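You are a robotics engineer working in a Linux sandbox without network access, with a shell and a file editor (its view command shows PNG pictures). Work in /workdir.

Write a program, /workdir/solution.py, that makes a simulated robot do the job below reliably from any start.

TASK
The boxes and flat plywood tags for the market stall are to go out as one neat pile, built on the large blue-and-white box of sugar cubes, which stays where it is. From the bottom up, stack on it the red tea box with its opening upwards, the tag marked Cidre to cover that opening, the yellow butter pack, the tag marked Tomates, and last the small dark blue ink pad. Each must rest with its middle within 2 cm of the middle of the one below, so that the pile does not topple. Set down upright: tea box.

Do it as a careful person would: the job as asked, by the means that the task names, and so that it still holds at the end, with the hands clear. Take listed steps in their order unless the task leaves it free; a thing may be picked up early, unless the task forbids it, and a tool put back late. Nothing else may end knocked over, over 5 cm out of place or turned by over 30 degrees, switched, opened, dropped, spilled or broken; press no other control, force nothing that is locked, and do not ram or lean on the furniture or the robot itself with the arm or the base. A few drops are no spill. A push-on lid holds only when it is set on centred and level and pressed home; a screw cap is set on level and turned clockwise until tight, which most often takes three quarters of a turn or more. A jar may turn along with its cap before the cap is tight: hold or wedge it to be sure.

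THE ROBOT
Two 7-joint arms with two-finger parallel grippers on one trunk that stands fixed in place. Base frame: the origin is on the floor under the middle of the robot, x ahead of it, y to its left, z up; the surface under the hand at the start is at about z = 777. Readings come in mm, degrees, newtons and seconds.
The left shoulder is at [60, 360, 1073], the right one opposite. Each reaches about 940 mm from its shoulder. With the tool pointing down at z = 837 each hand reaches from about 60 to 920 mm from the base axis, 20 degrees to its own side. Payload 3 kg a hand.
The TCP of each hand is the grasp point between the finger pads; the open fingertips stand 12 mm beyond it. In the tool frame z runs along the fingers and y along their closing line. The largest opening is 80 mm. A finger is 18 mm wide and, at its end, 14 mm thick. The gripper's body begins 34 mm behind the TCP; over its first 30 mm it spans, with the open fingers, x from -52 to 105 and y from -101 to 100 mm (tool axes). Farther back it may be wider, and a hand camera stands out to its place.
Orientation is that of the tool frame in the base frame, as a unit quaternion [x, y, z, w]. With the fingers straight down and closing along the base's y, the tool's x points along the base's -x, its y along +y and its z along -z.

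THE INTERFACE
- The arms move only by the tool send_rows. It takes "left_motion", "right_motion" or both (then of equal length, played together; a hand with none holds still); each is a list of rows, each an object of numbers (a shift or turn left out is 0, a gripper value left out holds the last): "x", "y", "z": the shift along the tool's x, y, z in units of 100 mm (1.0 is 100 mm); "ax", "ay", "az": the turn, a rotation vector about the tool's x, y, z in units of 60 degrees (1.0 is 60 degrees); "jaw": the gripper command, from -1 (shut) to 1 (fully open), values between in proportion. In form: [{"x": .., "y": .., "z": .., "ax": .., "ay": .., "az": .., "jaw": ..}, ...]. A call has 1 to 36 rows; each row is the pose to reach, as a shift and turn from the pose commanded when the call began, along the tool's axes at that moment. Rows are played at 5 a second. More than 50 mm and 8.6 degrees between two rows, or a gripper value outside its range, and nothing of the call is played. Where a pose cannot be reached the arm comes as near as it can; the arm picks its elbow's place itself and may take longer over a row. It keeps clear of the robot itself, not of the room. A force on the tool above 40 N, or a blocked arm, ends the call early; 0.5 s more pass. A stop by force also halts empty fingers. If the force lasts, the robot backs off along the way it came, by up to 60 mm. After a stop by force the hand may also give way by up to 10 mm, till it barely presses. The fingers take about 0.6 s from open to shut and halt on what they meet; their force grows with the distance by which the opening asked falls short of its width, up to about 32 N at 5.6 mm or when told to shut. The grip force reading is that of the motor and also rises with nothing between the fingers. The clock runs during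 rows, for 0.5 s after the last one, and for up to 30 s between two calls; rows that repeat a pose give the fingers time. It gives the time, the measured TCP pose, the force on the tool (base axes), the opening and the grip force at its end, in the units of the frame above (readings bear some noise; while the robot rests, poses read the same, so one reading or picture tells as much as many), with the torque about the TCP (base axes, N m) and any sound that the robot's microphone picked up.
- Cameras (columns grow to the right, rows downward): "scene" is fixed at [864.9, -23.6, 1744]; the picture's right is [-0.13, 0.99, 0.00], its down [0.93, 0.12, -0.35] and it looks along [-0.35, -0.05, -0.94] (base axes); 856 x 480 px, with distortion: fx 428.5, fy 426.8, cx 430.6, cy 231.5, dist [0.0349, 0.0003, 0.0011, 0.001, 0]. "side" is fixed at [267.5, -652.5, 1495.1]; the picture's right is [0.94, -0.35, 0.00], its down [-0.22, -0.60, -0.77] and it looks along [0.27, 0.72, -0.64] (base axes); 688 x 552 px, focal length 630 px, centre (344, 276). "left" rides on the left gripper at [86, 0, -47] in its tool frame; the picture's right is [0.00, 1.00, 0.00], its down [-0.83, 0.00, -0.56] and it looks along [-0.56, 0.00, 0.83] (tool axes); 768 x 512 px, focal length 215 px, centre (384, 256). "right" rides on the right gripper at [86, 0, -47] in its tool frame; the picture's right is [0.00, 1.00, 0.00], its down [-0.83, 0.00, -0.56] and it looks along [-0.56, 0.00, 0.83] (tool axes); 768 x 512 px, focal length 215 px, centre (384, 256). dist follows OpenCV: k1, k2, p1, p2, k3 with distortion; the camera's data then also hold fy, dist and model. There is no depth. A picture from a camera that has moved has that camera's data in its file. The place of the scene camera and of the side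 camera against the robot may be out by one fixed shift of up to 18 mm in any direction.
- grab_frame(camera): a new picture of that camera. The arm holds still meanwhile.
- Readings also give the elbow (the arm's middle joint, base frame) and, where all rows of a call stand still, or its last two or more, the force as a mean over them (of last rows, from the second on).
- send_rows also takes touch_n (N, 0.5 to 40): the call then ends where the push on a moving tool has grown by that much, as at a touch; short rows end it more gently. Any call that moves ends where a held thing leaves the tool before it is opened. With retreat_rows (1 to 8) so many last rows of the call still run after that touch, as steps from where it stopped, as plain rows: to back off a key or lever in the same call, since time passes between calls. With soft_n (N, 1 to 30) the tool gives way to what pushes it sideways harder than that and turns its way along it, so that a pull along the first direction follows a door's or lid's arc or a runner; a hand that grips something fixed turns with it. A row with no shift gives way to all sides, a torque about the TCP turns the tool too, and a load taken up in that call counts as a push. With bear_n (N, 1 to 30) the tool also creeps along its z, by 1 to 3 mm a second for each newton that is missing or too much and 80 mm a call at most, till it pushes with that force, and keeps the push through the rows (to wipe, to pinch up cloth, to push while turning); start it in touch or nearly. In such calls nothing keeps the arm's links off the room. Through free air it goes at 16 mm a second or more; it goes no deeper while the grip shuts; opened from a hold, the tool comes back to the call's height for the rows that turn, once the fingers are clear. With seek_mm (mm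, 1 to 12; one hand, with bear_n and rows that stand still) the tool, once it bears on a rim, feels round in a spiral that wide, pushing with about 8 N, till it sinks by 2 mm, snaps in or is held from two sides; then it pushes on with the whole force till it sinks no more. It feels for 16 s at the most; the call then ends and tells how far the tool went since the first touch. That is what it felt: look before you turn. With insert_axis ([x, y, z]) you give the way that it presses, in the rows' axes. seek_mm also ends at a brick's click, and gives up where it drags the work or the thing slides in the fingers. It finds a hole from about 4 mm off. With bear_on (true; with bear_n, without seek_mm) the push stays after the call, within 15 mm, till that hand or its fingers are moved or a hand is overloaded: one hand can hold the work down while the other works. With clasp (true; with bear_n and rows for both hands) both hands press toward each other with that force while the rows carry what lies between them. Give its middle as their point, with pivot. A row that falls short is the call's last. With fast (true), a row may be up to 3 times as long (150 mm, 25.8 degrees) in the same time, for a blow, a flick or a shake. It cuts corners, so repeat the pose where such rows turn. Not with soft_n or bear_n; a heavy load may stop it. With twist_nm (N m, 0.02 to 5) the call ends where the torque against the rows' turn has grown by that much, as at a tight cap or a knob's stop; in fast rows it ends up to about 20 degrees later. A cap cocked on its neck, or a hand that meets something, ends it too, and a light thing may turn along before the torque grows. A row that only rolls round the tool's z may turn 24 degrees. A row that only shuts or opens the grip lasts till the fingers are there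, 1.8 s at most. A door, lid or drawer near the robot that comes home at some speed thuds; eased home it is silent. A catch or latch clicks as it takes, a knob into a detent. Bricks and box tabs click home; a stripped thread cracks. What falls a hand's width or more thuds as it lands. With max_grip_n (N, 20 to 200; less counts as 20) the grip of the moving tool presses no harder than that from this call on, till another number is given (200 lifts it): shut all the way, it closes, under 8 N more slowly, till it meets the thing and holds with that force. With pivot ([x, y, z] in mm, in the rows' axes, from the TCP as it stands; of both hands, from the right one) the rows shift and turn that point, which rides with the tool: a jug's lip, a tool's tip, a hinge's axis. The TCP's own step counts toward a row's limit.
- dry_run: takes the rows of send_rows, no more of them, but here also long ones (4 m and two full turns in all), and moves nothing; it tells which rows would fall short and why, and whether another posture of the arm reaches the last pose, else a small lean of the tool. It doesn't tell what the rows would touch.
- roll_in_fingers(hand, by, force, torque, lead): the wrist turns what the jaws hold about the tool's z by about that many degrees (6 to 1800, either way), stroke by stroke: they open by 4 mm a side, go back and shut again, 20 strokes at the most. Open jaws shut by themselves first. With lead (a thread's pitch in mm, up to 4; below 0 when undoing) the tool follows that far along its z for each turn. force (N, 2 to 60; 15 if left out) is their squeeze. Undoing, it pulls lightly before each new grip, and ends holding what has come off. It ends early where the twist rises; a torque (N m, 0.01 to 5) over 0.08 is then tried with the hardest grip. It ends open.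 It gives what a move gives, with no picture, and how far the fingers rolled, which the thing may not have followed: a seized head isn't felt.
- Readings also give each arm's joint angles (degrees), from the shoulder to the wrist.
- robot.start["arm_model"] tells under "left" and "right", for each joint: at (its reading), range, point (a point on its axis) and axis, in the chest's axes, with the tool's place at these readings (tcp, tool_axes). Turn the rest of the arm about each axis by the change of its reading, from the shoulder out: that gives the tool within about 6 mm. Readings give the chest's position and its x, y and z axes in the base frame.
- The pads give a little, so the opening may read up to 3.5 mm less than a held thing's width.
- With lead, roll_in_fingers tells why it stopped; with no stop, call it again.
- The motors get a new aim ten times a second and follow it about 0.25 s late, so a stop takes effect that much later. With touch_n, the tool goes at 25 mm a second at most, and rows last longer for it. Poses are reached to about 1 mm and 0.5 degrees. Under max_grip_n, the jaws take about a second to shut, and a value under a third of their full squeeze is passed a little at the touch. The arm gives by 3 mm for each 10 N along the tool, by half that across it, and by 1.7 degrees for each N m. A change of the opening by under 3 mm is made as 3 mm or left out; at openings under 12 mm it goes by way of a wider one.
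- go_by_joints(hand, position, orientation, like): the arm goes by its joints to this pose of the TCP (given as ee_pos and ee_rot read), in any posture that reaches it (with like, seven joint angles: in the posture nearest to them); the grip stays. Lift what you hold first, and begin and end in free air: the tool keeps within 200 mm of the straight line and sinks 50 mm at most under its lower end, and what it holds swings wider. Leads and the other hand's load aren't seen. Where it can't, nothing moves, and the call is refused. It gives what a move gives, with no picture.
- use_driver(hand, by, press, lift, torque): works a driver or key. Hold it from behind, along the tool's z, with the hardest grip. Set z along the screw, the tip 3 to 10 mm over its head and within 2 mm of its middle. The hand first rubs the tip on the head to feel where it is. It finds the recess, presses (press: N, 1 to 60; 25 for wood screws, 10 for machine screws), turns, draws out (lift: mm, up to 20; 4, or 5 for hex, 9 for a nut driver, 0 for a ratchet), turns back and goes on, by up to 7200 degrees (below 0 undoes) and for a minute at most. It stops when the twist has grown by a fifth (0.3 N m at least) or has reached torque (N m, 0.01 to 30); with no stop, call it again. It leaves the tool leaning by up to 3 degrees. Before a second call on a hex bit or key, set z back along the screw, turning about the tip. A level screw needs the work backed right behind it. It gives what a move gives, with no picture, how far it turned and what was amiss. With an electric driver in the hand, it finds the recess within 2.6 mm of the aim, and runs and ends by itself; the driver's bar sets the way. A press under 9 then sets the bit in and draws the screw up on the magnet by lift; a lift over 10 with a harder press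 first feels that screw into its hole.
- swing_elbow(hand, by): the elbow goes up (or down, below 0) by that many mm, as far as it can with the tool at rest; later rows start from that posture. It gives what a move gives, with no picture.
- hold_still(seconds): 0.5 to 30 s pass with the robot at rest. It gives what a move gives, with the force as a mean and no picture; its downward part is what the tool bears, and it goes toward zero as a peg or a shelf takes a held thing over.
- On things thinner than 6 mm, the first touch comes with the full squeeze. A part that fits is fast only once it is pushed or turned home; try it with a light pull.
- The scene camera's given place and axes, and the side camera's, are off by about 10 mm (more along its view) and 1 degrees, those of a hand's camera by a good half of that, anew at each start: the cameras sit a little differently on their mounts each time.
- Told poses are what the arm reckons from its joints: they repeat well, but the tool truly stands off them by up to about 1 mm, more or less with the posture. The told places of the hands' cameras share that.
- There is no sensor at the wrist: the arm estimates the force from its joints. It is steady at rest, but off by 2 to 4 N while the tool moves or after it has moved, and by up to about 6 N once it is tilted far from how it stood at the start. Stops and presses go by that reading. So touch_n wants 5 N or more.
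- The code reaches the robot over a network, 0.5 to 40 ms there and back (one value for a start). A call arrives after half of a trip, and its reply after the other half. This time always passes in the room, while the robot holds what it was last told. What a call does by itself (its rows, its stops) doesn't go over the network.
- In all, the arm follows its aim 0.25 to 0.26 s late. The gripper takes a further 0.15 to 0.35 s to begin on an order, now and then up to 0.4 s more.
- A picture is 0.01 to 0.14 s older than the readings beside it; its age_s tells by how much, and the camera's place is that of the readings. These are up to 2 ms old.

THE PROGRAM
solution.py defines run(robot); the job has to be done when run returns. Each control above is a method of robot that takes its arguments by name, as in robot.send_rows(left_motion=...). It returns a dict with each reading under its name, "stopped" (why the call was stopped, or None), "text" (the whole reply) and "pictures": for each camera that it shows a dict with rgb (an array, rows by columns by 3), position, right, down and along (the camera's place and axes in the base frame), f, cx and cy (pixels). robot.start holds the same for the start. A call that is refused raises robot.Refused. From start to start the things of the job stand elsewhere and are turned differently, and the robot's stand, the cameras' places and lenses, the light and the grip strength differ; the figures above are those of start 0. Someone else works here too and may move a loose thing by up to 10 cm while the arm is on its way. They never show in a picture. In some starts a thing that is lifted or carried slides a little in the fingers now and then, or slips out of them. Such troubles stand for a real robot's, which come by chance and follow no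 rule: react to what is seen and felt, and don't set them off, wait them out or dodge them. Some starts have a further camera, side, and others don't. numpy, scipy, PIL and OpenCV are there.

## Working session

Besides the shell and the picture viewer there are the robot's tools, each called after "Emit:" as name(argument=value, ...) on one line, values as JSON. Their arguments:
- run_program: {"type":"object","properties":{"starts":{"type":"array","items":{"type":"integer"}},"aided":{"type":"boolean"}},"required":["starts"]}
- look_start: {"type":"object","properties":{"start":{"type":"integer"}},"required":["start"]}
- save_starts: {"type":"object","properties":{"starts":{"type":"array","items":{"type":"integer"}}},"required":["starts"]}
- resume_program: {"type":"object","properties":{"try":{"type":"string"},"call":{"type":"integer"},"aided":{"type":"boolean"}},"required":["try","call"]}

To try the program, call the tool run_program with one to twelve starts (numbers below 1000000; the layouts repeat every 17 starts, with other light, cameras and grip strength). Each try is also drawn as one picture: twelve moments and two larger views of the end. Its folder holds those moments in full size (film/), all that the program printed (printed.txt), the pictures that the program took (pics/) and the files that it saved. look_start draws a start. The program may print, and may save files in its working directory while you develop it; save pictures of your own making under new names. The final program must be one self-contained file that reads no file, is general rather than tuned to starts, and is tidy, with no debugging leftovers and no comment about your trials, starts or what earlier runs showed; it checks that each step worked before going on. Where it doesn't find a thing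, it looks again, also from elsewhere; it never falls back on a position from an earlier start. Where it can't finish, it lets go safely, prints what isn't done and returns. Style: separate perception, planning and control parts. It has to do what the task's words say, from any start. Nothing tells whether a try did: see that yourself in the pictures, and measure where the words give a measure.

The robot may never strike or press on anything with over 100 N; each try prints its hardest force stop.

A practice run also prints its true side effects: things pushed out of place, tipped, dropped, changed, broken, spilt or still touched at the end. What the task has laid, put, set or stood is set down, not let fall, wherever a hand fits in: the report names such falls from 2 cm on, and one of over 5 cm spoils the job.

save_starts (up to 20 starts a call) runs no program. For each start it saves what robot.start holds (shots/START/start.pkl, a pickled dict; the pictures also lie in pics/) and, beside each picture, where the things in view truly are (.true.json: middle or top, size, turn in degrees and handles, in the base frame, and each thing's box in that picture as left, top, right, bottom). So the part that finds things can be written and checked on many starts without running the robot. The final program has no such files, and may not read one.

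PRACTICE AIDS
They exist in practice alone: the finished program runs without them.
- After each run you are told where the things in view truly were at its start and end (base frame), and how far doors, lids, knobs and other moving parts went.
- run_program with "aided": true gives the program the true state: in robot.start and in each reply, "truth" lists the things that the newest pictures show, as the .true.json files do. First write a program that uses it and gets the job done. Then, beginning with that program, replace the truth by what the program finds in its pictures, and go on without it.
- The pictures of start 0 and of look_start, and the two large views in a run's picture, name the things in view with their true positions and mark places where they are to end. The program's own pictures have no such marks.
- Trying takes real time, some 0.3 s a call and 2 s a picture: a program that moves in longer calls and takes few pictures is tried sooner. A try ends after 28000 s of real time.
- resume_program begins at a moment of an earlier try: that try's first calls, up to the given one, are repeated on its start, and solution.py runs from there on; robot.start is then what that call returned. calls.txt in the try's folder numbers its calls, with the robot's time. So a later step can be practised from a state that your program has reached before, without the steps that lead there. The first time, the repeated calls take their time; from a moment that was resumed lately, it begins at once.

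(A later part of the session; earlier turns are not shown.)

Emit:
run_program(starts=[146,147,148,149,150,151,152,153,154,155,158,159])

```text
start 146: the program ran to its end; ended at 285 s after 227 calls; force stops 1, the hardest at 40 N; side effects: none; picture: runs/031_start146/film.png
truly, at the start (base frame, mm): tea box middle [737.0, 637.0, 825.0], turned -3.0 degrees; sugar box middle [488.0, 439.0, 813.0], turned 132.0 degrees; plywood crate tag middle [341.0, 196.0, 787.0], turned -3.0 degrees; butter pack middle [690.0, 284.0, 806.0], turned -3.0 degrees; plywood crate tag middle [534.0, 643.0, 787.0], turned -3.0 degrees; ink pad middle [595.0, 210.0, 793.0], turned -3.0 degrees; clothes peg middle [385.0, 799.0, 791.0], turned 27.0 degrees; clothes peg jaw middle [388.0, 790.0, 791.0], turned to -0.0 degrees (shut 0.0, open 17.0); clothes peg jaw middle [427.0, 743.0, 791.0], turned to -0.0 degrees (shut 0.0, open 17.0); clothes peg middle [431.0, 751.0, 791.0], turned -23.0 degrees; clothes peg jaw middle [449.0, 826.0, 791.0], turned to -0.0 degrees (shut 0.0, open 17.0); clothes peg middle [449.0, 835.0, 791.0], turned 7.0 degrees; clothes peg middle [479.0, 729.0, 791.0], turned 72.0 degrees; clothes peg jaw middle [487.0, 725.0, 791.0], turned to -0.0 degrees (shut 0.0, open 17.0); sink light switch middle [873.0, 118.0, 1127.0], turned to -0.0 degrees (shut 0.0, open 50.0)
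truly, at the end (base frame, mm): tea box middle [489.0, 437.0, 879.0], turned -49.0 degrees; sugar box middle [488.0, 439.0, 813.0], turned 132.0 degrees; plywood crate tag middle [489.0, 438.0, 919.0], turned -48.0 degrees; butter pack middle [489.0, 440.0, 941.0], turned -48.0 degrees; plywood crate tag middle [489.0, 439.0, 962.0], turned -48.0 degrees; ink pad middle [489.0, 441.0, 970.0], turned -48.0 degrees; clothes peg jaw middle [388.0, 790.0, 791.0], turned to -0.0 degrees (shut 0.0, open 17.0); clothes peg middle [385.0, 799.0, 791.0], turned 27.0 degrees; clothes peg jaw middle [427.0, 743.0, 791.0], turned to -0.0 degrees (shut 0.0, open 17.0); clothes peg middle [431.0, 751.0, 791.0], turned -23.0 degrees; clothes peg middle [479.0, 729.0, 791.0], turned 72.0 degrees; clothes peg jaw middle [487.0, 725.0, 791.0], turned to -0.0 degrees (shut 0.0, open 17.0); clothes peg jaw middle [449.0, 826.0, 791.0], turned to -0.0 degrees (shut 0.0, open 17.0); clothes peg middle [449.0, 835.0, 791.0], turned 7.0 degrees
truly, parts that move: clothes peg jaw turns from 0 (shut) to 17 (open) degrees: -0 at the start, -0 to -0 on the way, -0 at the end; clothes peg jaw turns from 0 (shut) to 17 (open) degrees: -0 at the start, -0 to -0 on the way, -0 at the end; clothes peg jaw turns from 0 (shut) to 17 (open) degrees: -0 at the start, -0 to -0 on the way, -0 at the end; clothes peg jaw turns from 0 (shut) to 17 (open) degrees: -0 at the start, -0 to -0 on the way, -0 at the end; sink light switch turns from 0 (shut) to 50 (open) degrees: -0 at the start, -0 to -0 on the way, -0 at the end; brown door handle turns from 0 (shut) to 35 (open) degrees: -0 at the start, -0 to -0 on the way, -0 at the end
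The pile stands.

start 147: the program ran to its end; ended at 339 s after 307 calls; force stops 0; side effects: none; picture: runs/031_start147/film.png
truly, at the start (base frame, mm): tea box middle [727.0, 734.0, 808.0], turned -5.0 degrees; sugar box middle [645.0, 289.0, 796.0], turned 3.0 degrees; plywood crate tag middle [390.0, 216.0, 771.0], turned -5.0 degrees; butter pack middle [543.0, 144.0, 789.0], turned -5.0 degrees; plywood crate tag middle [375.0, 356.0, 771.0], turned -5.0 degrees; ink pad middle [427.0, 132.0, 776.0], turned -5.0 degrees; clothes peg jaw middle [453.0, 600.0, 774.0], turned to -0.0 degrees (shut 0.0, open 17.0); clothes peg middle [458.0, 608.0, 774.0], turned -25.0 degrees; clothes peg jaw middle [416.0, 649.0, 774.0], turned to -0.0 degrees (shut 0.0, open 17.0); clothes peg middle [413.0, 657.0, 774.0], turned 25.0 degrees; clothes peg middle [504.0, 584.0, 774.0], turned 70.0 degrees; clothes peg jaw middle [513.0, 581.0, 774.0], turned to -0.0 degrees (shut 0.0, open 17.0); clothes peg jaw middle [478.0, 683.0, 774.0], turned to -0.0 degrees (shut 0.0, open 17.0); clothes peg middle [478.0, 692.0, 774.0], turned 5.0 degrees
truly, at the end (base frame, mm): tea box middle [647.0, 288.0, 862.0], turned 2.0 degrees; sugar box middle [645.0, 289.0, 796.0], turned 3.0 degrees; plywood crate tag middle [646.0, 289.0, 903.0], turned 4.0 degrees; butter pack middle [638.0, 287.0, 924.0], turned 4.0 degrees; plywood crate tag middle [642.0, 287.0, 945.0], turned 4.0 degrees; ink pad middle [642.0, 286.0, 954.0], turned 4.0 degrees; clothes peg middle [413.0, 657.0, 774.0], turned 25.0 degrees; clothes peg jaw middle [416.0, 649.0, 774.0], turned to -0.0 degrees (shut 0.0, open 17.0); clothes peg jaw middle [453.0, 600.0, 774.0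], turned to -0.0 degrees (shut 0.0, open 17.0); clothes peg middle [458.0, 608.0, 774.0], turned -25.0 degrees; clothes peg jaw middle [478.0, 683.0, 774.0], turned to -0.0 degrees (shut 0.0, open 17.0); clothes peg middle [478.0, 692.0, 774.0], turned 5.0 degrees
truly, parts that move: clothes peg jaw turns from 0 (shut) to 17 (open) degrees: -0 at the start, -0 to -0 on the way, -0 at the end; clothes peg jaw turns from 0 (shut) to 17 (open) degrees: -0 at the start, -0 to -0 on the way, -0 at the end; clothes peg jaw turns from 0 (shut) to 17 (open) degrees: -0 at the start, -0 to -0 on the way, -0 at the end; clothes peg jaw turns from 0 (shut) to 17 (open) degrees: -0 at the start, -0 to -0 on the way, -0 at the end; sink light switch turns from 0 (shut) to 50 (open) degrees: -0 at the start, -0 to -0 on the way, -0 at the end; clothes peg jaw turns from 0 (shut) to 17 (open) degrees: -0 at the start, -0 to -0 on the way, -0 at the end; brown door handle turns from 0 (shut) to 35 (open) degrees: -0 at the start, -0 to -0 on the way, -0 at the end
Setback with the tea box: stopped in row 11 (left hand): the held thing left the tool; the commanded pose is now the measured one
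Setback with the tag Cidre: stopped in row 5 (left hand): the held thing left the tool; the commanded pose is now the measured one
Setback with the tag Cidre: stopped in row 10 (left hand): the held thing left the tool; the commanded pose is now the measured one
Setback with the butter pack: the butter pack does not show where it should be
The pile stands.

start 148: the program ran to its end; ended at 432 s after 298 calls; force stops 0; side effects: none; picture: runs/031_start148/film.png
truly, at the start (base frame, mm): tea box middle [574.0, 822.0, 827.0], turned 6.0 degrees; sugar box middle [537.0, 370.0, 815.0], turned -7.0 degrees; plywood crate tag middle [271.0, 221.0, 789.0], turned 6.0 degrees; butter pack middle [574.0, 233.0, 808.0], turned 6.0 degrees; plywood crate tag middle [334.0, 493.0, 789.0], turned 6.0 degrees; ink pad middle [246.0, 299.0, 795.0], turned 6.0 degrees; clothes peg jaw middle [370.0, 631.0, 793.0], turned to -0.0 degrees (shut 0.0, open 17.0); clothes peg middle [361.0, 633.0, 793.0], turned 80.0 degrees; clothes peg jaw middle [308.0, 639.0, 793.0], turned to -0.0 degrees (shut 0.0, open 17.0); clothes peg middle [311.0, 648.0, 793.0], turned -15.0 degrees; date stamp middle [660.0, 500.0, 824.0], turned 6.0 degrees; clothes peg jaw middle [262.0, 679.0, 793.0], turned to -0.0 degrees (shut 0.0, open 17.0); clothes peg jaw middle [317.0, 725.0, 793.0], turned to -0.0 degrees (shut 0.0, open 17.0); clothes peg middle [258.0, 687.0, 793.0], turned 36.0 degrees; clothes peg middle [315.0, 734.0, 793.0], turned 15.0 degrees; brown door handle middle [872.0, 52.0, 1060.0], turned to -0.0 degrees (shut 0.0, open 35.0)
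truly, at the end (base frame, mm): tea box middle [537.0, 370.0, 881.0], turned -8.0 degrees; sugar box middle [537.0, 370.0, 815.0], turned -7.0 degrees; plywood crate tag middle [537.0, 371.0, 921.0], turned -7.0 degrees; butter pack middle [535.0, 370.0, 943.0], turned -7.0 degrees; plywood crate tag middle [535.0, 370.0, 964.0], turned -7.0 degrees; ink pad middle [534.0, 368.0, 972.0], turned -7.0 degrees; clothes peg jaw middle [308.0, 639.0, 793.0], turned to -0.0 degrees (shut 0.0, open 17.0); clothes peg middle [311.0, 648.0, 793.0], turned -15.0 degrees; clothes peg middle [361.0, 633.0, 793.0], turned 80.0 degrees; clothes peg jaw middle [370.0, 631.0, 793.0], turned to -0.0 degrees (shut 0.0, open 17.0); clothes peg jaw middle [262.0, 679.0, 793.0], turned to -0.0 degrees (shut 0.0, open 17.0); clothes peg middle [258.0, 687.0, 793.0], turned 36.0 degrees; clothes peg jaw middle [317.0, 725.0, 793.0], turned to -0.0 degrees (shut 0.0, open 17.0); clothes peg middle [315.0, 734.0, 793.0], turned 15.0 degrees
truly, parts that move: clothes peg jaw turns from 0 (shut) to 17 (open) degrees: -0 at the start, -0 to -0 on the way, -0 at the end; clothes peg jaw turns from 0 (shut) to 17 (open) degrees: -0 at the start, -0 to -0 on the way, -0 at the end; clothes peg jaw turns from 0 (shut) to 17 (open) degrees: -0 at the start, -0 to -0 on the way, -0 at the end; clothes peg jaw turns from 0 (shut) to 17 (open) degrees: -0 at the start, -0 to -0 on the way, -0 at the end; brown door handle turns from 0 (shut) to 35 (open) degrees: -0 at the start, -0 to -0 on the way, -0 at the end; sink light switch turns from 0 (shut) to 50 (open) degrees: -0 at the start, -0 to -0 on the way, -0 at the end; clothes peg jaw turns from 0 (shut) to 17 (open) degrees: -0 at the start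, -0 to -0 on the way, -0 at the end
Setback with the ink pad: the ink pad does not show where it should be
The pile stands.

start 149: the program ran to its end; ended at 229 s after 191 calls; force stops 0; side effects: none; picture: runs/031_start149/film.png
truly, at the start (base frame, mm): tea box middle [692.0, 658.0, 813.0], turned -1.0 degrees; sugar box middle [665.0, 521.0, 801.0], turned 173.0 degrees; plywood crate tag middle [370.0, 371.0, 775.0], turned -1.0 degrees; butter pack middle [655.0, 194.0, 794.0], turned -1.0 degrees; plywood crate tag middle [449.0, 451.0, 775.0], turned -1.0 degrees; ink pad middle [294.0, 158.0, 781.0], turned -1.0 degrees; clothes peg jaw middle [439.0, 577.0, 779.0], turned to -0.0 degrees (shut 0.0, open 17.0); clothes peg middle [443.0, 585.0, 779.0], turned -21.0 degrees; clothes peg jaw middle [398.0, 623.0, 779.0], turned to -0.0 degrees (shut 0.0, open 17.0); clothes peg middle [394.0, 631.0, 779.0], turned 29.0 degrees; clothes peg middle [490.0, 566.0, 779.0], turned 74.0 degrees; clothes peg jaw middle [499.0, 563.0, 779.0], turned to -0.0 degrees (shut 0.0, open 17.0); clothes peg jaw middle [458.0, 661.0, 779.0], turned to -0.0 degrees (shut 0.0, open 17.0); clothes peg middle [457.0, 670.0, 779.0], turned 9.0 degrees; sink light switch middle [861.0, 107.0, 1115.0], turned to -0.0 degrees (shut 0.0, open 50.0); brown door handle middle [879.0, -123.0, 1045.0], turned to -0.0 degrees (shut 0.0, open 35.0)
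truly, at the end (base frame, mm): tea box middle [667.0, 521.0, 867.0], turned -7.0 degrees; sugar box middle [665.0, 521.0, 801.0], turned 173.0 degrees; plywood crate tag middle [667.0, 521.0, 907.0], turned -6.0 degrees; butter pack middle [665.0, 521.0, 929.0], turned -6.0 degrees; plywood crate tag middle [666.0, 522.0, 950.0], turned -6.0 degrees; ink pad middle [664.0, 523.0, 958.0], turned -6.0 degrees; clothes peg middle [394.0, 631.0, 779.0], turned 29.0 degrees; clothes peg jaw middle [398.0, 623.0, 779.0], turned to -0.0 degrees (shut 0.0, open 17.0); clothes peg middle [443.0, 585.0, 779.0], turned -21.0 degrees; clothes peg jaw middle [439.0, 577.0, 779.0], turned to -0.0 degrees (shut 0.0, open 17.0); clothes peg middle [457.0, 670.0, 779.0], turned 9.0 degrees; clothes peg jaw middle [458.0, 661.0, 779.0], turned to -0.0 degrees (shut 0.0, open 17.0); clothes peg middle [490.0, 566.0, 779.0], turned 74.0 degrees
truly, parts that move: clothes peg jaw turns from 0 (shut) to 17 (open) degrees: -0 at the start, -0 to -0 on the way, -0 at the end; clothes peg jaw turns from 0 (shut) to 17 (open) degrees: -0 at the start, -0 to -0 on the way, -0 at the end; clothes peg jaw turns from 0 (shut) to 17 (open) degrees: -0 at the start, -0 to -0 on the way, -0 at the end; clothes peg jaw turns from 0 (shut) to 17 (open) degrees: -0 at the start, -0 to -0 on the way, -0 at the end; sink light switch turns from 0 (shut) to 50 (open) degrees: -0 at the start, -0 to -0 on the way, -0 at the end; brown door handle turns from 0 (shut) to 35 (open) degrees: -0 at the start, -0 to -0 on the way, -0 at the end; clothes peg jaw turns from 0 (shut) to 17 (open) degrees: -0 at the start, -0 to -0 on the way, -0 at the end
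The pile stands.

start 150: the program ran to its end; ended at 335 s after 264 calls; force stops 0; side effects: none; picture: runs/031_start150/film.png
truly, at the start (base frame, mm): tea box middle [844.0, 120.0, 824.0], turned -38.0 degrees; sugar box middle [694.0, -169.0, 812.0], turned 150.0 degrees; plywood crate tag middle [463.0, -112.0, 787.0], turned -38.0 degrees; butter pack middle [705.0, -322.0, 805.0], turned -38.0 degrees; plywood crate tag middle [578.0, 20.0, 787.0], turned -38.0 degrees; ink pad middle [548.0, -276.0, 792.0], turned -38.0 degrees; clothes peg jaw middle [692.0, 175.0, 790.0], turned to -0.0 degrees (shut 0.0, open 17.0); clothes peg middle [700.0, 179.0, 790.0], turned -58.0 degrees; clothes peg jaw middle [687.0, 235.0, 790.0], turned to -0.0 degrees (shut 0.0, open 17.0); clothes peg middle [727.0, 134.0, 790.0], turned 37.0 degrees; clothes peg middle [689.0, 244.0, 790.0], turned -8.0 degrees; clothes peg jaw middle [732.0, 127.0, 790.0], turned to -0.0 degrees (shut 0.0, open 17.0); clothes peg jaw middle [757.0, 231.0, 790.0], turned to -0.0 degrees (shut 0.0, open 17.0); clothes peg middle [762.0, 238.0, 790.0], turned -28.0 degrees; sink light switch middle [813.0, -451.0, 1127.0], turned to -0.0 degrees (shut 0.0, open 50.0); brown door handle middle [689.0, -646.0, 1057.0], turned to -0.0 degrees (shut 0.0, open 35.0)
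truly, at the end (base frame, mm): tea box middle [696.0, -171.0, 878.0], turned -31.0 degrees; sugar box middle [694.0, -169.0, 812.0], turned 150.0 degrees; plywood crate tag middle [697.0, -170.0, 919.0], turned -30.0 degrees; butter pack middle [697.0, -170.0, 940.0], turned -31.0 degrees; plywood crate tag middle [697.0, -171.0, 962.0], turned -30.0 degrees; ink pad middle [698.0, -171.0, 970.0], turned -31.0 degrees; brown door handle middle [689.0, -646.0, 1057.0], turned to -0.0 degrees (shut 0.0, open 35.0); sink light switch middle [813.0, -451.0, 1127.0], turned to -0.0 degrees (shut 0.0, open 50.0)
truly, parts that move: clothes peg jaw turns from 0 (shut) to 17 (open) degrees: -0 at the start, -0 to -0 on the way, -0 at the end; clothes peg jaw turns from 0 (shut) to 17 (open) degrees: -0 at the start, -0 to -0 on the way, -0 at the end; clothes peg jaw turns from 0 (shut) to 17 (open) degrees: -0 at the start, -0 to -0 on the way, -0 at the end; clothes peg jaw turns from 0 (shut) to 17 (open) degrees: -0 at the start, -0 to -0 on the way, -0 at the end; sink light switch turns from 0 (shut) to 50 (open) degrees: -0 at the start, -0 to -0 on the way, -0 at the end; brown door handle turns from 0 (shut) to 35 (open) degrees: -0 at the start, -0 to -0 on the way, -0 at the end; clothes peg jaw turns from 0 (shut) to 17 (open) degrees: -0 at the start, -0 to -0 on the way, -0 at the end
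Setback with the tag Cidre: stopped in row 11 (right hand): the held thing left the tool; the commanded pose is now the measured one
Setback with the tag Tomates: stopped in row 2 (right hand): the held thing left the tool; the commanded pose is now the measured one
Setback with the ink pad: stopped in row 6 (right hand): the held thing left the tool; the commanded pose is now the measured one
The pile stands.

start 151: the program ran to its end; ended at 232 s after 190 calls; force stops 1, the hardest at 40 N; side effects: none; picture: runs/031_start151/film.png
truly, at the start (base frame, mm): tea box middle [681.0, 687.0, 816.0], turned -3.0 degrees; sugar box middle [577.0, 536.0, 804.0], turned 94.0 degrees; plywood crate tag middle [418.0, 276.0, 778.0], turned -3.0 degrees; butter pack middle [514.0, 392.0, 797.0], turned -3.0 degrees; plywood crate tag middle [329.0, 531.0, 778.0], turned -3.0 degrees; ink pad middle [480.0, 106.0, 784.0], turned -3.0 degrees; sink light switch middle [863.0, 134.0, 1118.0], turned to -0.0 degrees (shut 0.0, open 50.0); brown door handle middle [874.0, -97.0, 1048.0], turned to -0.0 degrees (shut 0.0, open 35.0); ashtray middle [825.0, 176.0, 821.0], turned -3.0 degrees; clothes peg jaw middle [471.0, 747.0, 782.0], turned to -0.0 degrees (shut 0.0, open 17.0); clothes peg middle [463.0, 750.0, 782.0], turned 72.0 degrees; clothes peg jaw middle [411.0, 763.0, 782.0], turned to -0.0 degrees (shut 0.0, open 17.0); clothes peg middle [415.0, 771.0, 782.0], turned -23.0 degrees; clothes peg jaw middle [372.0, 810.0, 782.0], turned to -0.0 degrees (shut 0.0, open 17.0)
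truly, at the end (base frame, mm): tea box middle [576.0, 538.0, 870.0], turned 94.0 degrees; sugar box middle [577.0, 536.0, 804.0], turned 94.0 degrees; plywood crate tag middle [574.0, 537.0, 910.0], turned 94.0 degrees; butter pack middle [573.0, 537.0, 931.0], turned 93.0 degrees; plywood crate tag middle [572.0, 536.0, 953.0], turned 93.0 degrees; ink pad middle [571.0, 536.0, 961.0], turned 93.0 degrees; clothes peg jaw middle [372.0, 810.0, 782.0], turned to -0.0 degrees (shut 0.0, open 17.0); clothes peg jaw middle [411.0, 763.0, 782.0], turned to -0.0 degrees (shut 0.0, open 17.0); clothes peg middle [368.0, 818.0, 782.0], turned 27.0 degrees; clothes peg middle [415.0, 771.0, 782.0], turned -23.0 degrees; clothes peg middle [463.0, 750.0, 782.0], turned 72.0 degrees; clothes peg jaw middle [471.0, 747.0, 782.0], turned to -0.0 degrees (shut 0.0, open 17.0); clothes peg jaw middle [432.0, 847.0, 782.0], turned to -0.0 degrees (shut 0.0, open 17.0); clothes peg middle [432.0, 856.0, 782.0], turned 7.0 degrees
truly, parts that move: sink light switch turns from 0 (shut) to 50 (open) degrees: -0 at the start, -0 to -0 on the way, -0 at the end; brown door handle turns from 0 (shut) to 35 (open) degrees: -0 at the start, -0 to -0 on the way, -0 at the end; clothes peg jaw turns from 0 (shut) to 17 (open) degrees: -0 at the start, -0 to -0 on the way, -0 at the end; clothes peg jaw turns from 0 (shut) to 17 (open) degrees: -0 at the start, -0 to -0 on the way, -0 at the end; clothes peg jaw turns from 0 (shut) to 17 (open) degrees: -0 at the start, -0 to -0 on the way, -0 at the end; clothes peg jaw turns from 0 (shut) to 17 (open) degrees: -0 at the start, -0 to -0 on the way, -0 at the end; clothes peg jaw turns from 0 (shut) to 17 (open) degrees: -0 at the start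, -0 to -0 on the way, -0 at the end
The pile stands.

start 152: the program ran to its end; ended at 315 s after 223 calls; force stops 0; side effects: none; picture: runs/031_start152/film.png
truly, at the start (base frame, mm): tea box middle [926.0, 107.0, 808.0], turned -38.0 degrees; sugar box middle [818.0, -22.0, 796.0], turned -132.0 degrees; plywood crate tag middle [593.0, 98.0, 770.0], turned -38.0 degrees; butter pack middle [640.0, -329.0, 789.0], turned -38.0 degrees; plywood crate tag middle [453.0, 48.0, 770.0], turned -38.0 degrees; ink pad middle [510.0, -247.0, 776.0], turned -38.0 degrees; sink light switch middle [783.0, -469.0, 1110.0], turned to -0.0 degrees (shut 0.0, open 50.0); ashtray middle [776.0, -412.0, 813.0], turned -38.0 degrees; brown door handle middle [660.0, -664.0, 1040.0], turned to -0.0 degrees (shut 0.0, open 35.0); clothes peg jaw middle [776.0, 306.0, 774.0], turned to -0.0 degrees (shut 0.0, open 17.0); clothes peg middle [812.0, 266.0, 774.0], turned 37.0 degrees; clothes peg jaw middle [817.0, 258.0, 774.0], turned to -0.0 degrees (shut 0.0, open 17.0); clothes peg middle [785.0, 310.0, 774.0], turned -58.0 degrees; clothes peg jaw middle [771.0, 367.0, 774.0], turned to -0.0 degrees (shut 0.0, open 17.0); clothes peg middle [773.0, 376.0, 774.0], turned -8.0 degrees; clothes peg jaw middle [842.0, 362.0, 774.0], turned to -0.0 degrees (shut 0.0, open 17.0)
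truly, at the end (base frame, mm): tea box middle [819.0, -21.0, 862.0], turned 18.0 degrees; sugar box middle [818.0, -22.0, 796.0], turned -132.0 degrees; plywood crate tag middle [817.0, -21.0, 902.0], turned 19.0 degrees; butter pack middle [815.0, -22.0, 924.0], turned 17.0 degrees; plywood crate tag middle [815.0, -22.0, 945.0], turned 17.0 degrees; ink pad middle [813.0, -22.0, 953.0], turned 17.0 degrees; sink light switch middle [783.0, -469.0, 1110.0], turned to -0.0 degrees (shut 0.0, open 50.0); brown door handle middle [660.0, -664.0, 1040.0], turned to -0.0 degrees (shut 0.0, open 35.0)
truly, parts that move: sink light switch turns from 0 (shut) to 50 (open) degrees: -0 at the start, -0 to -0 on the way, -0 at the end; brown door handle turns from 0 (shut) to 35 (open) degrees: -0 at the start, -0 to -0 on the way, -0 at the end; clothes peg jaw turns from 0 (shut) to 17 (open) degrees: -0 at the start, -0 to -0 on the way, -0 at the end; clothes peg jaw turns from 0 (shut) to 17 (open) degrees: -0 at the start, -0 to -0 on the way, -0 at the end; clothes peg jaw turns from 0 (shut) to 17 (open) degrees: -0 at the start, -0 to -0 on the way, -0 at the end; clothes peg jaw turns from 0 (shut) to 17 (open) degrees: -0 at the start, -0 to -0 on the way, -0 at the end; clothes peg jaw turns from 0 (shut) to 17 (open) degrees: -0 at the start, -0 to -0 on the way, -0 at the end
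Setback with the tea box: the left hand fell short by 26 mm
The pile stands.

start 153: the program ran to its end; ended at 274 s after 235 calls; force stops 0; side effects: none; picture: runs/031_start153/film.png
truly, at the start (base frame, mm): tea box middle [855.0, 28.0, 816.0], turned -49.0 degrees; sugar box middle [702.0, -85.0, 804.0], turned -50.0 degrees; plywood crate tag middle [413.0, -27.0, 778.0], turned -49.0 degrees; butter pack middle [741.0, -286.0, 797.0], turned -49.0 degrees; plywood crate tag middle [629.0, 158.0, 778.0], turned -49.0 degrees; ink pad middle [399.0, -109.0, 784.0], turned -49.0 degrees; sink light switch middle [738.0, -528.0, 1118.0], turned to -0.0 degrees (shut 0.0, open 50.0); clothes peg jaw middle [737.0, 171.0, 782.0], turned to -0.0 degrees (shut 0.0, open 17.0); clothes peg middle [746.0, 173.0, 782.0], turned -69.0 degrees; clothes peg jaw middle [742.0, 232.0, 782.0], turned to -0.0 degrees (shut 0.0, open 17.0); clothes peg middle [763.0, 126.0, 782.0], turned 26.0 degrees; clothes peg jaw middle [767.0, 117.0, 782.0], turned to -0.0 degrees (shut 0.0, open 17.0); clothes peg middle [746.0, 240.0, 782.0], turned -19.0 degrees; clothes peg jaw middle [811.0, 215.0, 782.0], turned to -0.0 degrees (shut 0.0, open 17.0); clothes peg middle [817.0, 221.0, 782.0], turned -39.0 degrees; brown door handle middle [581.0, -697.0, 1048.0], turned to -0.0 degrees (shut 0.0, open 35.0)
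truly, at the end (base frame, mm): tea box middle [703.0, -86.0, 870.0], turned -51.0 degrees; sugar box middle [702.0, -85.0, 804.0], turned -50.0 degrees; plywood crate tag middle [705.0, -84.0, 910.0], turned -50.0 degrees; butter pack middle [706.0, -83.0, 931.0], turned -51.0 degrees; plywood crate tag middle [706.0, -83.0, 953.0], turned -51.0 degrees; ink pad middle [707.0, -84.0, 961.0], turned -51.0 degrees; sink light switch middle [738.0, -528.0, 1118.0], turned to -0.0 degrees (shut 0.0, open 50.0); brown door handle middle [581.0, -697.0, 1048.0], turned to -0.0 degrees (shut 0.0, open 35.0)
truly, parts that move: sink light switch turns from 0 (shut) to 50 (open) degrees: -0 at the start, -0 to -0 on the way, -0 at the end; clothes peg jaw turns from 0 (shut) to 17 (open) degrees: -0 at the start, -0 to -0 on the way, -0 at the end; clothes peg jaw turns from 0 (shut) to 17 (open) degrees: -0 at the start, -0 to -0 on the way, -0 at the end; clothes peg jaw turns from 0 (shut) to 17 (open) degrees: -0 at the start, -0 to -0 on the way, -0 at the end; clothes peg jaw turns from 0 (shut) to 17 (open) degrees: -0 at the start, -0 to -0 on the way, -0 at the end; brown door handle turns from 0 (shut) to 35 (open) degrees: -0 at the start, -0 to -0 on the way, -0 at the end; clothes peg jaw turns from 0 (shut) to 17 (open) degrees: -0 at the start, -0 to -0 on the way, -0 at the end
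Setback with the tea box: stopped in row 3 (left hand): the held thing left the tool; the commanded pose is now the measured one
Setback with the tag Cidre: stopped in row 5 (right hand): the held thing left the tool; the commanded pose is now the measured one
The pile stands.

start 154: the program ran to its end; ended at 290 s after 218 calls; force stops 1, the hardest at 40 N; side effects: none; picture: runs/031_start154/film.png
truly, at the start (base frame, mm): tea box middle [769.0, 572.0, 810.0], turned -5.0 degrees; sugar box middle [334.0, 493.0, 798.0], turned -98.0 degrees; plywood crate tag middle [369.0, 183.0, 772.0], turned -5.0 degrees; butter pack middle [754.0, 365.0, 791.0], turned -5.0 degrees; plywood crate tag middle [574.0, 647.0, 772.0], turned -5.0 degrees; ink pad middle [390.0, 100.0, 778.0], turned -5.0 degrees; sink light switch middle [879.0, 59.0, 1112.0], turned to -0.0 degrees (shut 0.0, open 50.0); brown door handle middle [884.0, -172.0, 1043.0], turned to -0.0 degrees (shut 0.0, open 35.0); ashtray middle [842.0, 102.0, 815.0], turned -5.0 degrees; clothes peg jaw middle [447.0, 709.0, 776.0], turned to -0.0 degrees (shut 0.0, open 17.0); clothes peg middle [499.0, 694.0, 776.0], turned 70.0 degrees; clothes peg middle [452.0, 717.0, 776.0], turned -25.0 degrees; clothes peg jaw middle [507.0, 690.0, 776.0], turned to -0.0 degrees (shut 0.0, open 17.0); clothes peg jaw middle [410.0, 757.0, 776.0], turned to -0.0 degrees (shut 0.0, open 17.0); clothes peg middle [406.0, 766.0, 776.0], turned 25.0 degrees; clothes peg jaw middle [471.0, 792.0, 776.0], turned to -0.0 degrees (shut 0.0, open 17.0)
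truly, at the end (base frame, mm): tea box middle [333.0, 493.0, 864.0], turned -98.0 degrees; sugar box middle [334.0, 493.0, 798.0], turned -98.0 degrees; plywood crate tag middle [334.0, 494.0, 904.0], turned 82.0 degrees; butter pack middle [333.0, 492.0, 926.0], turned 82.0 degrees; plywood crate tag middle [333.0, 492.0, 947.0], turned 82.0 degrees; ink pad middle [333.0, 491.0, 956.0], turned 82.0 degrees; clothes peg middle [406.0, 766.0, 776.0], turned 25.0 degrees; clothes peg jaw middle [410.0, 757.0, 776.0], turned to -0.0 degrees (shut 0.0, open 17.0)
truly, parts that move: sink light switch turns from 0 (shut) to 50 (open) degrees: -0 at the start, -0 to -0 on the way, -0 at the end; brown door handle turns from 0 (shut) to 35 (open) degrees: -0 at the start, -0 to -0 on the way, -0 at the end; clothes peg jaw turns from 0 (shut) to 17 (open) degrees: -0 at the start, -0 to -0 on the way, -0 at the end; clothes peg jaw turns from 0 (shut) to 17 (open) degrees: -0 at the start, -0 to -0 on the way, -0 at the end; clothes peg jaw turns from 0 (shut) to 17 (open) degrees: -0 at the start, -0 to -0 on the way, -0 at the end; clothes peg jaw turns from 0 (shut) to 17 (open) degrees: -0 at the start, -0 to -0 on the way, -0 at the end; clothes peg jaw turns from 0 (shut) to 17 (open) degrees: -0 at the start, -0 to -0 on the way, -0 at the end
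The pile stands.

start 155: the program ran to its end; ended at 292 s after 235 calls; force stops 0; side effects: none; picture: runs/031_start155/film.png
truly, at the start (base frame, mm): tea box middle [731.0, 3.0, 808.0], turned -44.0 degrees; sugar box middle [679.0, -147.0, 796.0], turned 124.0 degrees; plywood crate tag middle [448.0, -133.0, 770.0], turned -44.0 degrees; butter pack middle [486.0, -284.0, 789.0], turned -44.0 degrees; plywood crate tag middle [647.0, 138.0, 770.0], turned -44.0 degrees; ink pad middle [356.0, -162.0, 776.0], turned -44.0 degrees; sink light switch middle [793.0, -503.0, 1110.0], turned to -0.0 degrees (shut 0.0, open 50.0); brown door handle middle [650.0, -685.0, 1041.0], turned to -0.0 degrees (shut 0.0, open 35.0); clothes peg jaw middle [730.0, 197.0, 774.0], turned to -0.0 degrees (shut 0.0, open 17.0); clothes peg middle [738.0, 200.0, 774.0], turned -64.0 degrees; clothes peg middle [761.0, 153.0, 774.0], turned 31.0 degrees; clothes peg jaw middle [731.0, 258.0, 774.0], turned to -0.0 degrees (shut 0.0, open 17.0); clothes peg jaw middle [765.0, 145.0, 774.0], turned to -0.0 degrees (shut 0.0, open 17.0); clothes peg middle [734.0, 266.0, 774.0], turned -14.0 degrees; clothes peg jaw middle [801.0, 246.0, 774.0], turned to -0.0 degrees (shut 0.0, open 17.0); clothes peg middle [806.0, 253.0, 774.0], turned -34.0 degrees
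truly, at the end (base frame, mm): tea box middle [680.0, -148.0, 862.0], turned -56.0 degrees; sugar box middle [679.0, -147.0, 796.0], turned 124.0 degrees; plywood crate tag middle [679.0, -148.0, 902.0], turned -56.0 degrees; butter pack middle [679.0, -146.0, 924.0], turned -56.0 degrees; plywood crate tag middle [680.0, -147.0, 945.0], turned -55.0 degrees; ink pad middle [680.0, -147.0, 953.0], turned -55.0 degrees; sink light switch middle [793.0, -503.0, 1110.0], turned to -0.0 degrees (shut 0.0, open 50.0); brown door handle middle [650.0, -685.0, 1041.0], turned to -0.0 degrees (shut 0.0, open 35.0)
truly, parts that move: sink light switch turns from 0 (shut) to 50 (open) degrees: -0 at the start, -0 to -0 on the way, -0 at the end; brown door handle turns from 0 (shut) to 35 (open) degrees: -0 at the start, -0 to -0 on the way, -0 at the end; clothes peg jaw turns from 0 (shut) to 17 (open) degrees: -0 at the start, -0 to -0 on the way, -0 at the end; clothes peg jaw turns from 0 (shut) to 17 (open) degrees: -0 at the start, -0 to -0 on the way, -0 at the end; clothes peg jaw turns from 0 (shut) to 17 (open) degrees: -0 at the start, -0 to -0 on the way, -0 at the end; clothes peg jaw turns from 0 (shut) to 17 (open) degrees: -0 at the start, -0 to -0 on the way, -0 at the end; clothes peg jaw turns from 0 (shut) to 17 (open) degrees: -0 at the start, -0 to -0 on the way, -0 at the end
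Setback with the butter pack: stopped in row 6 (right hand): the held thing left the tool; the commanded pose is now the measured one
Setback with the ink pad: stopped in row 5 (right hand): the held thing left the tool; the commanded pose is now the measured one
The pile stands.

start 158: the program ran to its end; ended at 255 s after 190 calls; force stops 0; side effects: none; picture: runs/031_start158/film.png
truly, at the start (base frame, mm): tea box middle [880.0, -11.0, 823.0], turned -46.0 degrees; sugar box middle [703.0, -43.0, 811.0], turned -15.0 degrees; plywood crate tag middle [464.0, -10.0, 786.0], turned -46.0 degrees; butter pack middle [473.0, -276.0, 804.0], turned -46.0 degrees; plywood crate tag middle [533.0, 32.0, 786.0], turned -46.0 degrees; ink pad middle [466.0, -130.0, 791.0], turned -46.0 degrees; sink light switch middle [733.0, -484.0, 1125.0], turned to -0.0 degrees (shut 0.0, open 50.0); brown door handle middle [583.0, -660.0, 1056.0], turned to -0.0 degrees (shut 0.0, open 35.0); ashtray middle [734.0, -427.0, 828.0], turned -46.0 degrees
truly, at the end (base frame, mm): tea box middle [704.0, -43.0, 877.0], turned -15.0 degrees; sugar box middle [703.0, -43.0, 811.0], turned -15.0 degrees; plywood crate tag middle [704.0, -42.0, 918.0], turned -14.0 degrees; butter pack middle [703.0, -42.0, 939.0], turned -15.0 degrees; plywood crate tag middle [705.0, -42.0, 960.0], turned -14.0 degrees; ink pad middle [702.0, -42.0, 969.0], turned -14.0 degrees; sink light switch middle [733.0, -484.0, 1125.0], turned to -0.0 degrees (shut 0.0, open 50.0); brown door handle middle [583.0, -660.0, 1056.0], turned to -0.0 degrees (shut 0.0, open 35.0)
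truly, parts that move: sink light switch turns from 0 (shut) to 50 (open) degrees: -0 at the start, -0 to -0 on the way, -0 at the end; brown door handle turns from 0 (shut) to 35 (open) degrees: -0 at the start, -0 to -0 on the way, -0 at the end; clothes peg jaw turns from 0 (shut) to 17 (open) degrees: -0 at the start, -0 to -0 on the way, -0 at the end; clothes peg jaw turns from 0 (shut) to 17 (open) degrees: -0 at the start, -0 to -0 on the way, -0 at the end; clothes peg jaw turns from 0 (shut) to 17 (open) degrees: -0 at the start, -0 to -0 on the way, -0 at the end; clothes peg jaw turns from 0 (shut) to 17 (open) degrees: -0 at the start, -0 to -0 on the way, -0 at the end
The pile stands.

start 159: the program ran to its end; ended at 328 s after 223 calls; force stops 0; side effects: none; picture: runs/031_start159/film.png
truly, at the start (base frame, mm): tea box middle [740.0, 121.0, 810.0], turned -42.0 degrees; sugar box middle [789.0, -92.0, 798.0], turned -130.0 degrees; plywood crate tag middle [570.0, -2.0, 773.0], turned -42.0 degrees; butter pack middle [664.0, -156.0, 791.0], turned -42.0 degrees; plywood crate tag middle [627.0, 78.0, 773.0], turned -42.0 degrees; ink pad middle [534.0, -58.0, 778.0], turned -42.0 degrees; clothes peg jaw middle [787.0, 303.0, 776.0], turned to -0.0 degrees (shut 0.0, open 17.0); clothes peg middle [795.0, 307.0, 776.0], turned -62.0 degrees; clothes peg jaw middle [786.0, 364.0, 776.0], turned to -0.0 degrees (shut 0.0, open 17.0); clothes peg middle [788.0, 373.0, 776.0], turned -12.0 degrees; clothes peg middle [818.0, 261.0, 776.0], turned 33.0 degrees; ashtray middle [880.0, -349.0, 815.0], turned -42.0 degrees; clothes peg jaw middle [822.0, 253.0, 776.0], turned to -0.0 degrees (shut 0.0, open 17.0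); brown door handle middle [747.0, -591.0, 1043.0], turned to -0.0 degrees (shut 0.0, open 35.0); clothes peg jaw middle [856.0, 354.0, 776.0], turned to -0.0 degrees (shut 0.0, open 17.0); date stamp middle [922.0, -50.0, 807.0], turned -42.0 degrees
truly, at the end (base frame, mm): tea box middle [791.0, -93.0, 864.0], turned -9.0 degrees; sugar box middle [789.0, -92.0, 798.0], turned -130.0 degrees; plywood crate tag middle [791.0, -93.0, 904.0], turned -9.0 degrees; butter pack middle [789.0, -93.0, 926.0], turned -9.0 degrees; plywood crate tag middle [789.0, -94.0, 947.0], turned -8.0 degrees; ink pad middle [789.0, -95.0, 956.0], turned -9.0 degrees; brown door handle middle [747.0, -591.0, 1043.0], turned to -0.0 degrees (shut 0.0, open 35.0)
truly, parts that move: clothes peg jaw turns from 0 (shut) to 17 (open) degrees: -0 at the start, -0 to -0 on the way, -0 at the end; clothes peg jaw turns from 0 (shut) to 17 (open) degrees: -0 at the start, -0 to -0 on the way, -0 at the end; clothes peg jaw turns from 0 (shut) to 17 (open) degrees: -0 at the start, -0 to -0 on the way, -0 at the end; brown door handle turns from 0 (shut) to 35 (open) degrees: -0 at the start, -0 to -0 on the way, -0 at the end; clothes peg jaw turns from 0 (shut) to 17 (open) degrees: -0 at the start, -0 to -0 on the way, -0 at the end; clothes peg jaw turns from 0 (shut) to 17 (open) degrees: -0 at the start, -0 to -0 on the way, -0 at the end; brown door turns from 0 (shut) to 92 (open) degrees: 0 at the start, 0 to 0 on the way, 0 at the end
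Setback with the butter pack: stopped in row 3 (right hand): the held thing left the tool; the commanded pose is now the measured one
The pile stands.
```

```bash
cd /workdir && cp solution.py src_bak7/solution_run031.py && cat > tools/calls.py <<'EOF'
import sys,re
for run in sys.argv[1:]:
    rows=[l.split() for l in open(f'runs/{run}/calls.txt')]
    s=''; prev=0; seg=[]
    print('==',run)
    for n,t,_,k in rows+[[0,0,0,'dry_run']]:
        if k=='dry_run':
            if len(seg)>4: print(' ',first,' '.join(seg))
            seg=[]; first=int(n)+1
        else: seg.append('|' if k=='grab_frame' else '%.1f'%(float(t)-prev))
        prev=float(t)
EOF
python3 tools/calls.py 031_start146 031_start151 031_start154 025_start142 031_start149
```

```text
== 031_start146
  110 1.6 2.1 | 1.4 2.4 2.6 0.7 0.8 | 1.8 0.9 | 2.2 | 0.7 1.4 2.7 1.3 1.3 |
  131 2.6 2.0 | 1.4 2.8 | 1.6 1.4 1.2 | 3.4 | 0.9 2.1 2.3 1.4 1.3 |
  150 2.3 2.1 | 1.3 2.4 2.7 0.7 0.7 | 1.8 1.0 | 3.0 | 0.8 1.4 2.3 1.8 1.3 |
  171 2.9 2.9 | 1.4 2.7 | 1.8 1.1 | 2.8 | 0.8 2.2 2.5 1.3 1.3 |
  189 1.9 2.2 | 1.3 2.4 3.0 0.8 0.7 | 1.6 0.9 | 3.0 | 0.8 1.3 2.2 1.1 1.4 |
  210 3.0 2.9 | 1.2 2.7 | 1.5 1.2 | 3.8 | 0.8 2.3 2.7 1.3 1.3 | 3.5
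== 031_start151
  95 1.5 2.2 | 1.4 2.7 | 1.8 1.2 | 3.4 | 0.8 2.2 2.5 1.3 1.3 |
  113 3.2 2.1 | 1.3 2.4 2.6 0.7 0.7 | 1.6 1.0 | 3.5 | 0.8 1.3 2.7 1.8 1.3 |
  134 3.6 2.2 | 1.4 2.5 | 1.8 1.3 | 4.2 | 0.9 2.1 2.8 1.3 1.3 |
  152 3.2 2.4 | 1.3 2.7 2.6 0.7 0.8 | 1.6 1.0 | 3.3 | 0.8 1.3 2.5 1.4 1.3 |
  173 3.3 2.0 | 1.4 2.8 | 2.2 1.1 | 4.3 | 0.8 1.6 2.4 1.4 1.3 | 3.6
== 031_start154
  111 4.0 2.1 | 1.4 2.7 1.7 0.8 1.3 1.5 | 6.0
  123 2.9 2.2 | 1.3 2.8 | 1.7 1.5 1.1 | 4.1 | 0.8 2.1 2.4 1.4 1.3 |
  142 3.2 2.1 | 1.4 2.3 2.3 0.7 | 1.4 0.9 | 3.3 | 0.8 1.4 3.0 1.9 1.3 |
  162 2.9 2.2 | 1.4 2.7 | 1.8 1.1 | 4.0 | 0.9 2.1 2.5 1.1 1.3 |
  180 3.1 2.2 | 1.4 2.3 2.8 0.7 0.7 | 1.4 0.9 | 3.5 | 0.8 1.3 2.6 1.1 1.3 |
  201 3.1 1.9 | 1.5 2.7 | 2.0 1.1 | 4.1 | 1.0 1.5 1.8 1.4 1.3 | 2.4
== 025_start142
  65 1.9 2.2 | 1.4 2.7 2.5 0.7 1.4 1.5 |
  76 3.1 2.9 | 1.4 2.7 | 1.8 1.6 1.2 1.1 | 2.9 | 0.8 2.1 2.0 1.3 1.3 | 31.1
  97 4.3 2.2 | 1.4 2.7 | 1.6 1.2 | 2.6 | 0.8 2.1 2.4 1.5 1.3 |
  121 1.9 2.1 | 1.4 2.4 3.1 0.7 0.8 0.7 | 1.4 0.9 | 4.4 | 0.8 1.5 2.3 1.4 1.3 |
  143 1.9 2.2 | 1.4 2.7 | 1.8 1.1 | 2.5 | 0.8 2.1 2.3 1.3 1.4 |
  161 2.9 2.9 | 1.4 2.3 3.3 0.8 0.7 | 1.4 0.9 | 3.0 | 0.8 1.3 2.4 1.3 1.3 |
  182 1.9 1.9 | 1.4 2.7 | 1.4
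  205 2.4 2.1 | 1.4 2.7 | 2.0 1.1 | 3.8 | 1.5 1.5 2.8 1.3 1.3 | 4.1
== 031_start149
  95 1.3 2.1 | 1.4 2.7 | 2.0 2.0 1.3 1.1 | 2.2 | 0.8 2.1 2.0 1.3 1.3 |
  115 3.3 2.8 | 1.3 2.5 2.8 0.7 0.8 | 1.3 0.9 | 3.5 | 0.8 1.4 2.8 1.4 1.3 |
  136 2.6 2.1 | 1.4 2.7 | 1.6 1.1 | 3.2 | 0.8 2.1 2.7 0.9 1.3 |
  154 2.7 2.9 | 1.3 2.3 3.0 0.7 | 1.6 0.9 | 3.0 | 0.8 1.3 2.5 1.2 1.3 |
  174 4.2 2.9 | 1.4 2.7 | 2.1 1.1 | 4.8 | 0.9 1.5 2.7 1.5 1.3 | 3.2
```

```bash
cd /workdir && cat > solution.py <<'EOF'
def run(robot):
    s=robot.start
    print({k:s[k] for k in s if k=='stopped' or k.startswith('left') and ('force' in k or 'ee_' in k or 'width' in k or 'torque' in k)})
EOF
grep -h -B3 -A2 'LOWER' runs/022_start114/printed.txt runs/026_start142/printed.txt | grep -v CONFIRM | sed -n '7,12p;37,42p' | cut -c1-150; tail -5 runs/023_start114/printed.txt | cut -c1-600
```

```text
--
   #375 t=573.5 r n=1 [384.1, 224.8, 832.5] F=[1.9, -1.6, 0.1] w=59.8 g=19.8  
   #376 t=575.0 r n=5 [383.3, 225.3, 812.9] F=[-0.3, -1.7, 0.1] w=59.8 g=20.1  
   #377 t=577.2 r n=19 [383.8, 225.1, 804.2] F=[0.8, -0.9, 1.2] w=59.8 g=19.3 stopped in row 9 (right hand): the force on the tool changed by as muc 
  LOWER early -1.2
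   #378 t=578.5 r n=2 [383.8, 225.1, 804.2] F=[0.8, -1.0, 1.1] w=72.7 g=0.0  
   #123 t=210.6 l n=8 [768.9, -94.8, 895.3] F=[0.6, 0.5, -2.8] w=57.5 g=19.2  
   #124 t=212.7 l n=19 [768.8, -95.0, 890.8] F=[0.2, 0.5, -2.9] w=57.5 g=19.4 stopped in row 7 (left hand): the force on the tool changed by as much 
  LOWER early 2.6
   #125 t=214.0 l n=2 [768.8, -95.0, 890.6] F=[0.2, 0.8, -1.7] w=79.5 g=0.1  
   #126 t=215.3 l n=4 [768.2, -94.4, 956.0] F=[1.1, 1.8, -1.3] w=79.5 g=0.0  
--
8 384.8 [537.4, 368.9, 931.2] [1.0, -0.4, -0.1] [0.16, 0.25, 0.08] 69.1 19.7 [39.1, 1.0, -40.1, 140.9, 0.7, 38.4, -8.3] None
9 386.2 [537.2, 368.7, 929.4] [-0.7, -0.1, 3.4] [0.13, -0.05, 0.11] 69.1 19.8 [39.1, 1.3, -40.0, 140.9, 1.0, 38.2, -8.6] None
10 386.9 [537.2, 368.8, 928.6] [-0.4, -0.3, 3.6] [0.13, 0.1, 0.06] 69.1 19.0 [39.1, 1.4, -40.0, 141.0, 1.0, 38.1, -8.6] None
11 387.6 [537.2, 368.8, 928.0] [-2.6, 0.7, 5.4] [0.02, 0.01, 0.11] 69.1 19.0 [39.1, 1.5, -40.0, 141.0, 1.3, 38.0, -8.9] None
12 388.7 [537.0, 368.7, 928.2] [1.0, -1.1, 2.6] [0.06, 0.25, -0.01] 69.1 19.0 [39.0, 1.3, -40.0, 141.1, 1.1, 38.0, -8.6] stopped in row 1 (left hand): the force on the tool passed its limit at 40 N (the readings are from after the stop); the commanded pose is now the measured one
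```

Emit:
resume_program(try="031_start146", call=166)

```text
start 146: the program ran to its end; ended at 204 s after 0 calls; force stops 1, the hardest at 40 N; side effects: crate tag is still touched; picture: runs/032_start146/film.png
truly, at the start (base frame, mm): tea box middle [737.0, 637.0, 825.0], turned -3.0 degrees; sugar box middle [488.0, 439.0, 813.0], turned 132.0 degrees; plywood crate tag middle [341.0, 196.0, 787.0], turned -3.0 degrees; butter pack middle [690.0, 284.0, 806.0], turned -3.0 degrees; plywood crate tag middle [534.0, 643.0, 787.0], turned -3.0 degrees; ink pad middle [595.0, 210.0, 793.0], turned -3.0 degrees; clothes peg middle [385.0, 799.0, 791.0], turned 27.0 degrees; clothes peg jaw middle [388.0, 790.0, 791.0], turned to -0.0 degrees (shut 0.0, open 17.0); clothes peg jaw middle [427.0, 743.0, 791.0], turned to -0.0 degrees (shut 0.0, open 17.0); clothes peg middle [431.0, 751.0, 791.0], turned -23.0 degrees; clothes peg jaw middle [449.0, 826.0, 791.0], turned to -0.0 degrees (shut 0.0, open 17.0); clothes peg middle [449.0, 835.0, 791.0], turned 7.0 degrees; clothes peg middle [479.0, 729.0, 791.0], turned 72.0 degrees; clothes peg jaw middle [487.0, 725.0, 791.0], turned to -0.0 degrees (shut 0.0, open 17.0); sink light switch middle [873.0, 118.0, 1127.0], turned to -0.0 degrees (shut 0.0, open 50.0)
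truly, at the end (base frame, mm): tea box middle [489.0, 437.0, 879.0], turned -49.0 degrees; sugar box middle [488.0, 439.0, 813.0], turned 132.0 degrees; plywood crate tag middle [489.0, 438.0, 919.0], turned -48.0 degrees; butter pack middle [690.0, 284.0, 806.0], turned -3.0 degrees; plywood crate tag middle [408.0, 644.0, 787.0], turned -4.0 degrees; ink pad middle [595.0, 210.0, 793.0], turned -3.0 degrees; date stamp middle [753.0, 551.0, 822.0], turned -3.0 degrees; clothes peg jaw middle [487.0, 725.0, 791.0], turned to -0.0 degrees (shut 0.0, open 17.0); clothes peg middle [479.0, 729.0, 791.0], turned 72.0 degrees; clothes peg jaw middle [427.0, 743.0, 791.0], turned to -0.0 degrees (shut 0.0, open 17.0); clothes peg middle [431.0, 751.0, 791.0], turned -23.0 degrees; clothes peg jaw middle [388.0, 790.0, 791.0], turned to -0.0 degrees (shut 0.0, open 17.0); clothes peg middle [385.0, 799.0, 791.0], turned 27.0 degrees; clothes peg jaw middle [449.0, 826.0, 791.0], turned to -0.0 degrees (shut 0.0, open 17.0); clothes peg middle [449.0, 835.0, 791.0], turned 7.0 degrees
truly, parts that move: clothes peg jaw turns from 0 (shut) to 17 (open) degrees: -0 at the start, -0 to -0 on the way, -0 at the end; clothes peg jaw turns from 0 (shut) to 17 (open) degrees: -0 at the start, -0 to -0 on the way, -0 at the end; clothes peg jaw turns from 0 (shut) to 17 (open) degrees: -0 at the start, -0 to -0 on the way, -0 at the end; clothes peg jaw turns from 0 (shut) to 17 (open) degrees: -0 at the start, -0 to -0 on the way, -0 at the end; sink light switch turns from 0 (shut) to 50 (open) degrees: -0 at the start, -0 to -0 on the way, -0 at the end; brown door handle turns from 0 (shut) to 35 (open) degrees: -0 at the start, -0 to -0 on the way, -0 at the end
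{'stopped': None, 'left_ee_pos': [494.0, 433.0, 928.8], 'left_ee_rot': [0.408, 0.913, -0.002, 0.0], 'left_wrist_force': [-3.3, 1.2, 9.8], 'left_ft_torque': [-0.32, 0.13, 0.12], 'left_grip_width': 69.2, 'left_grip_force': 19.6}
```

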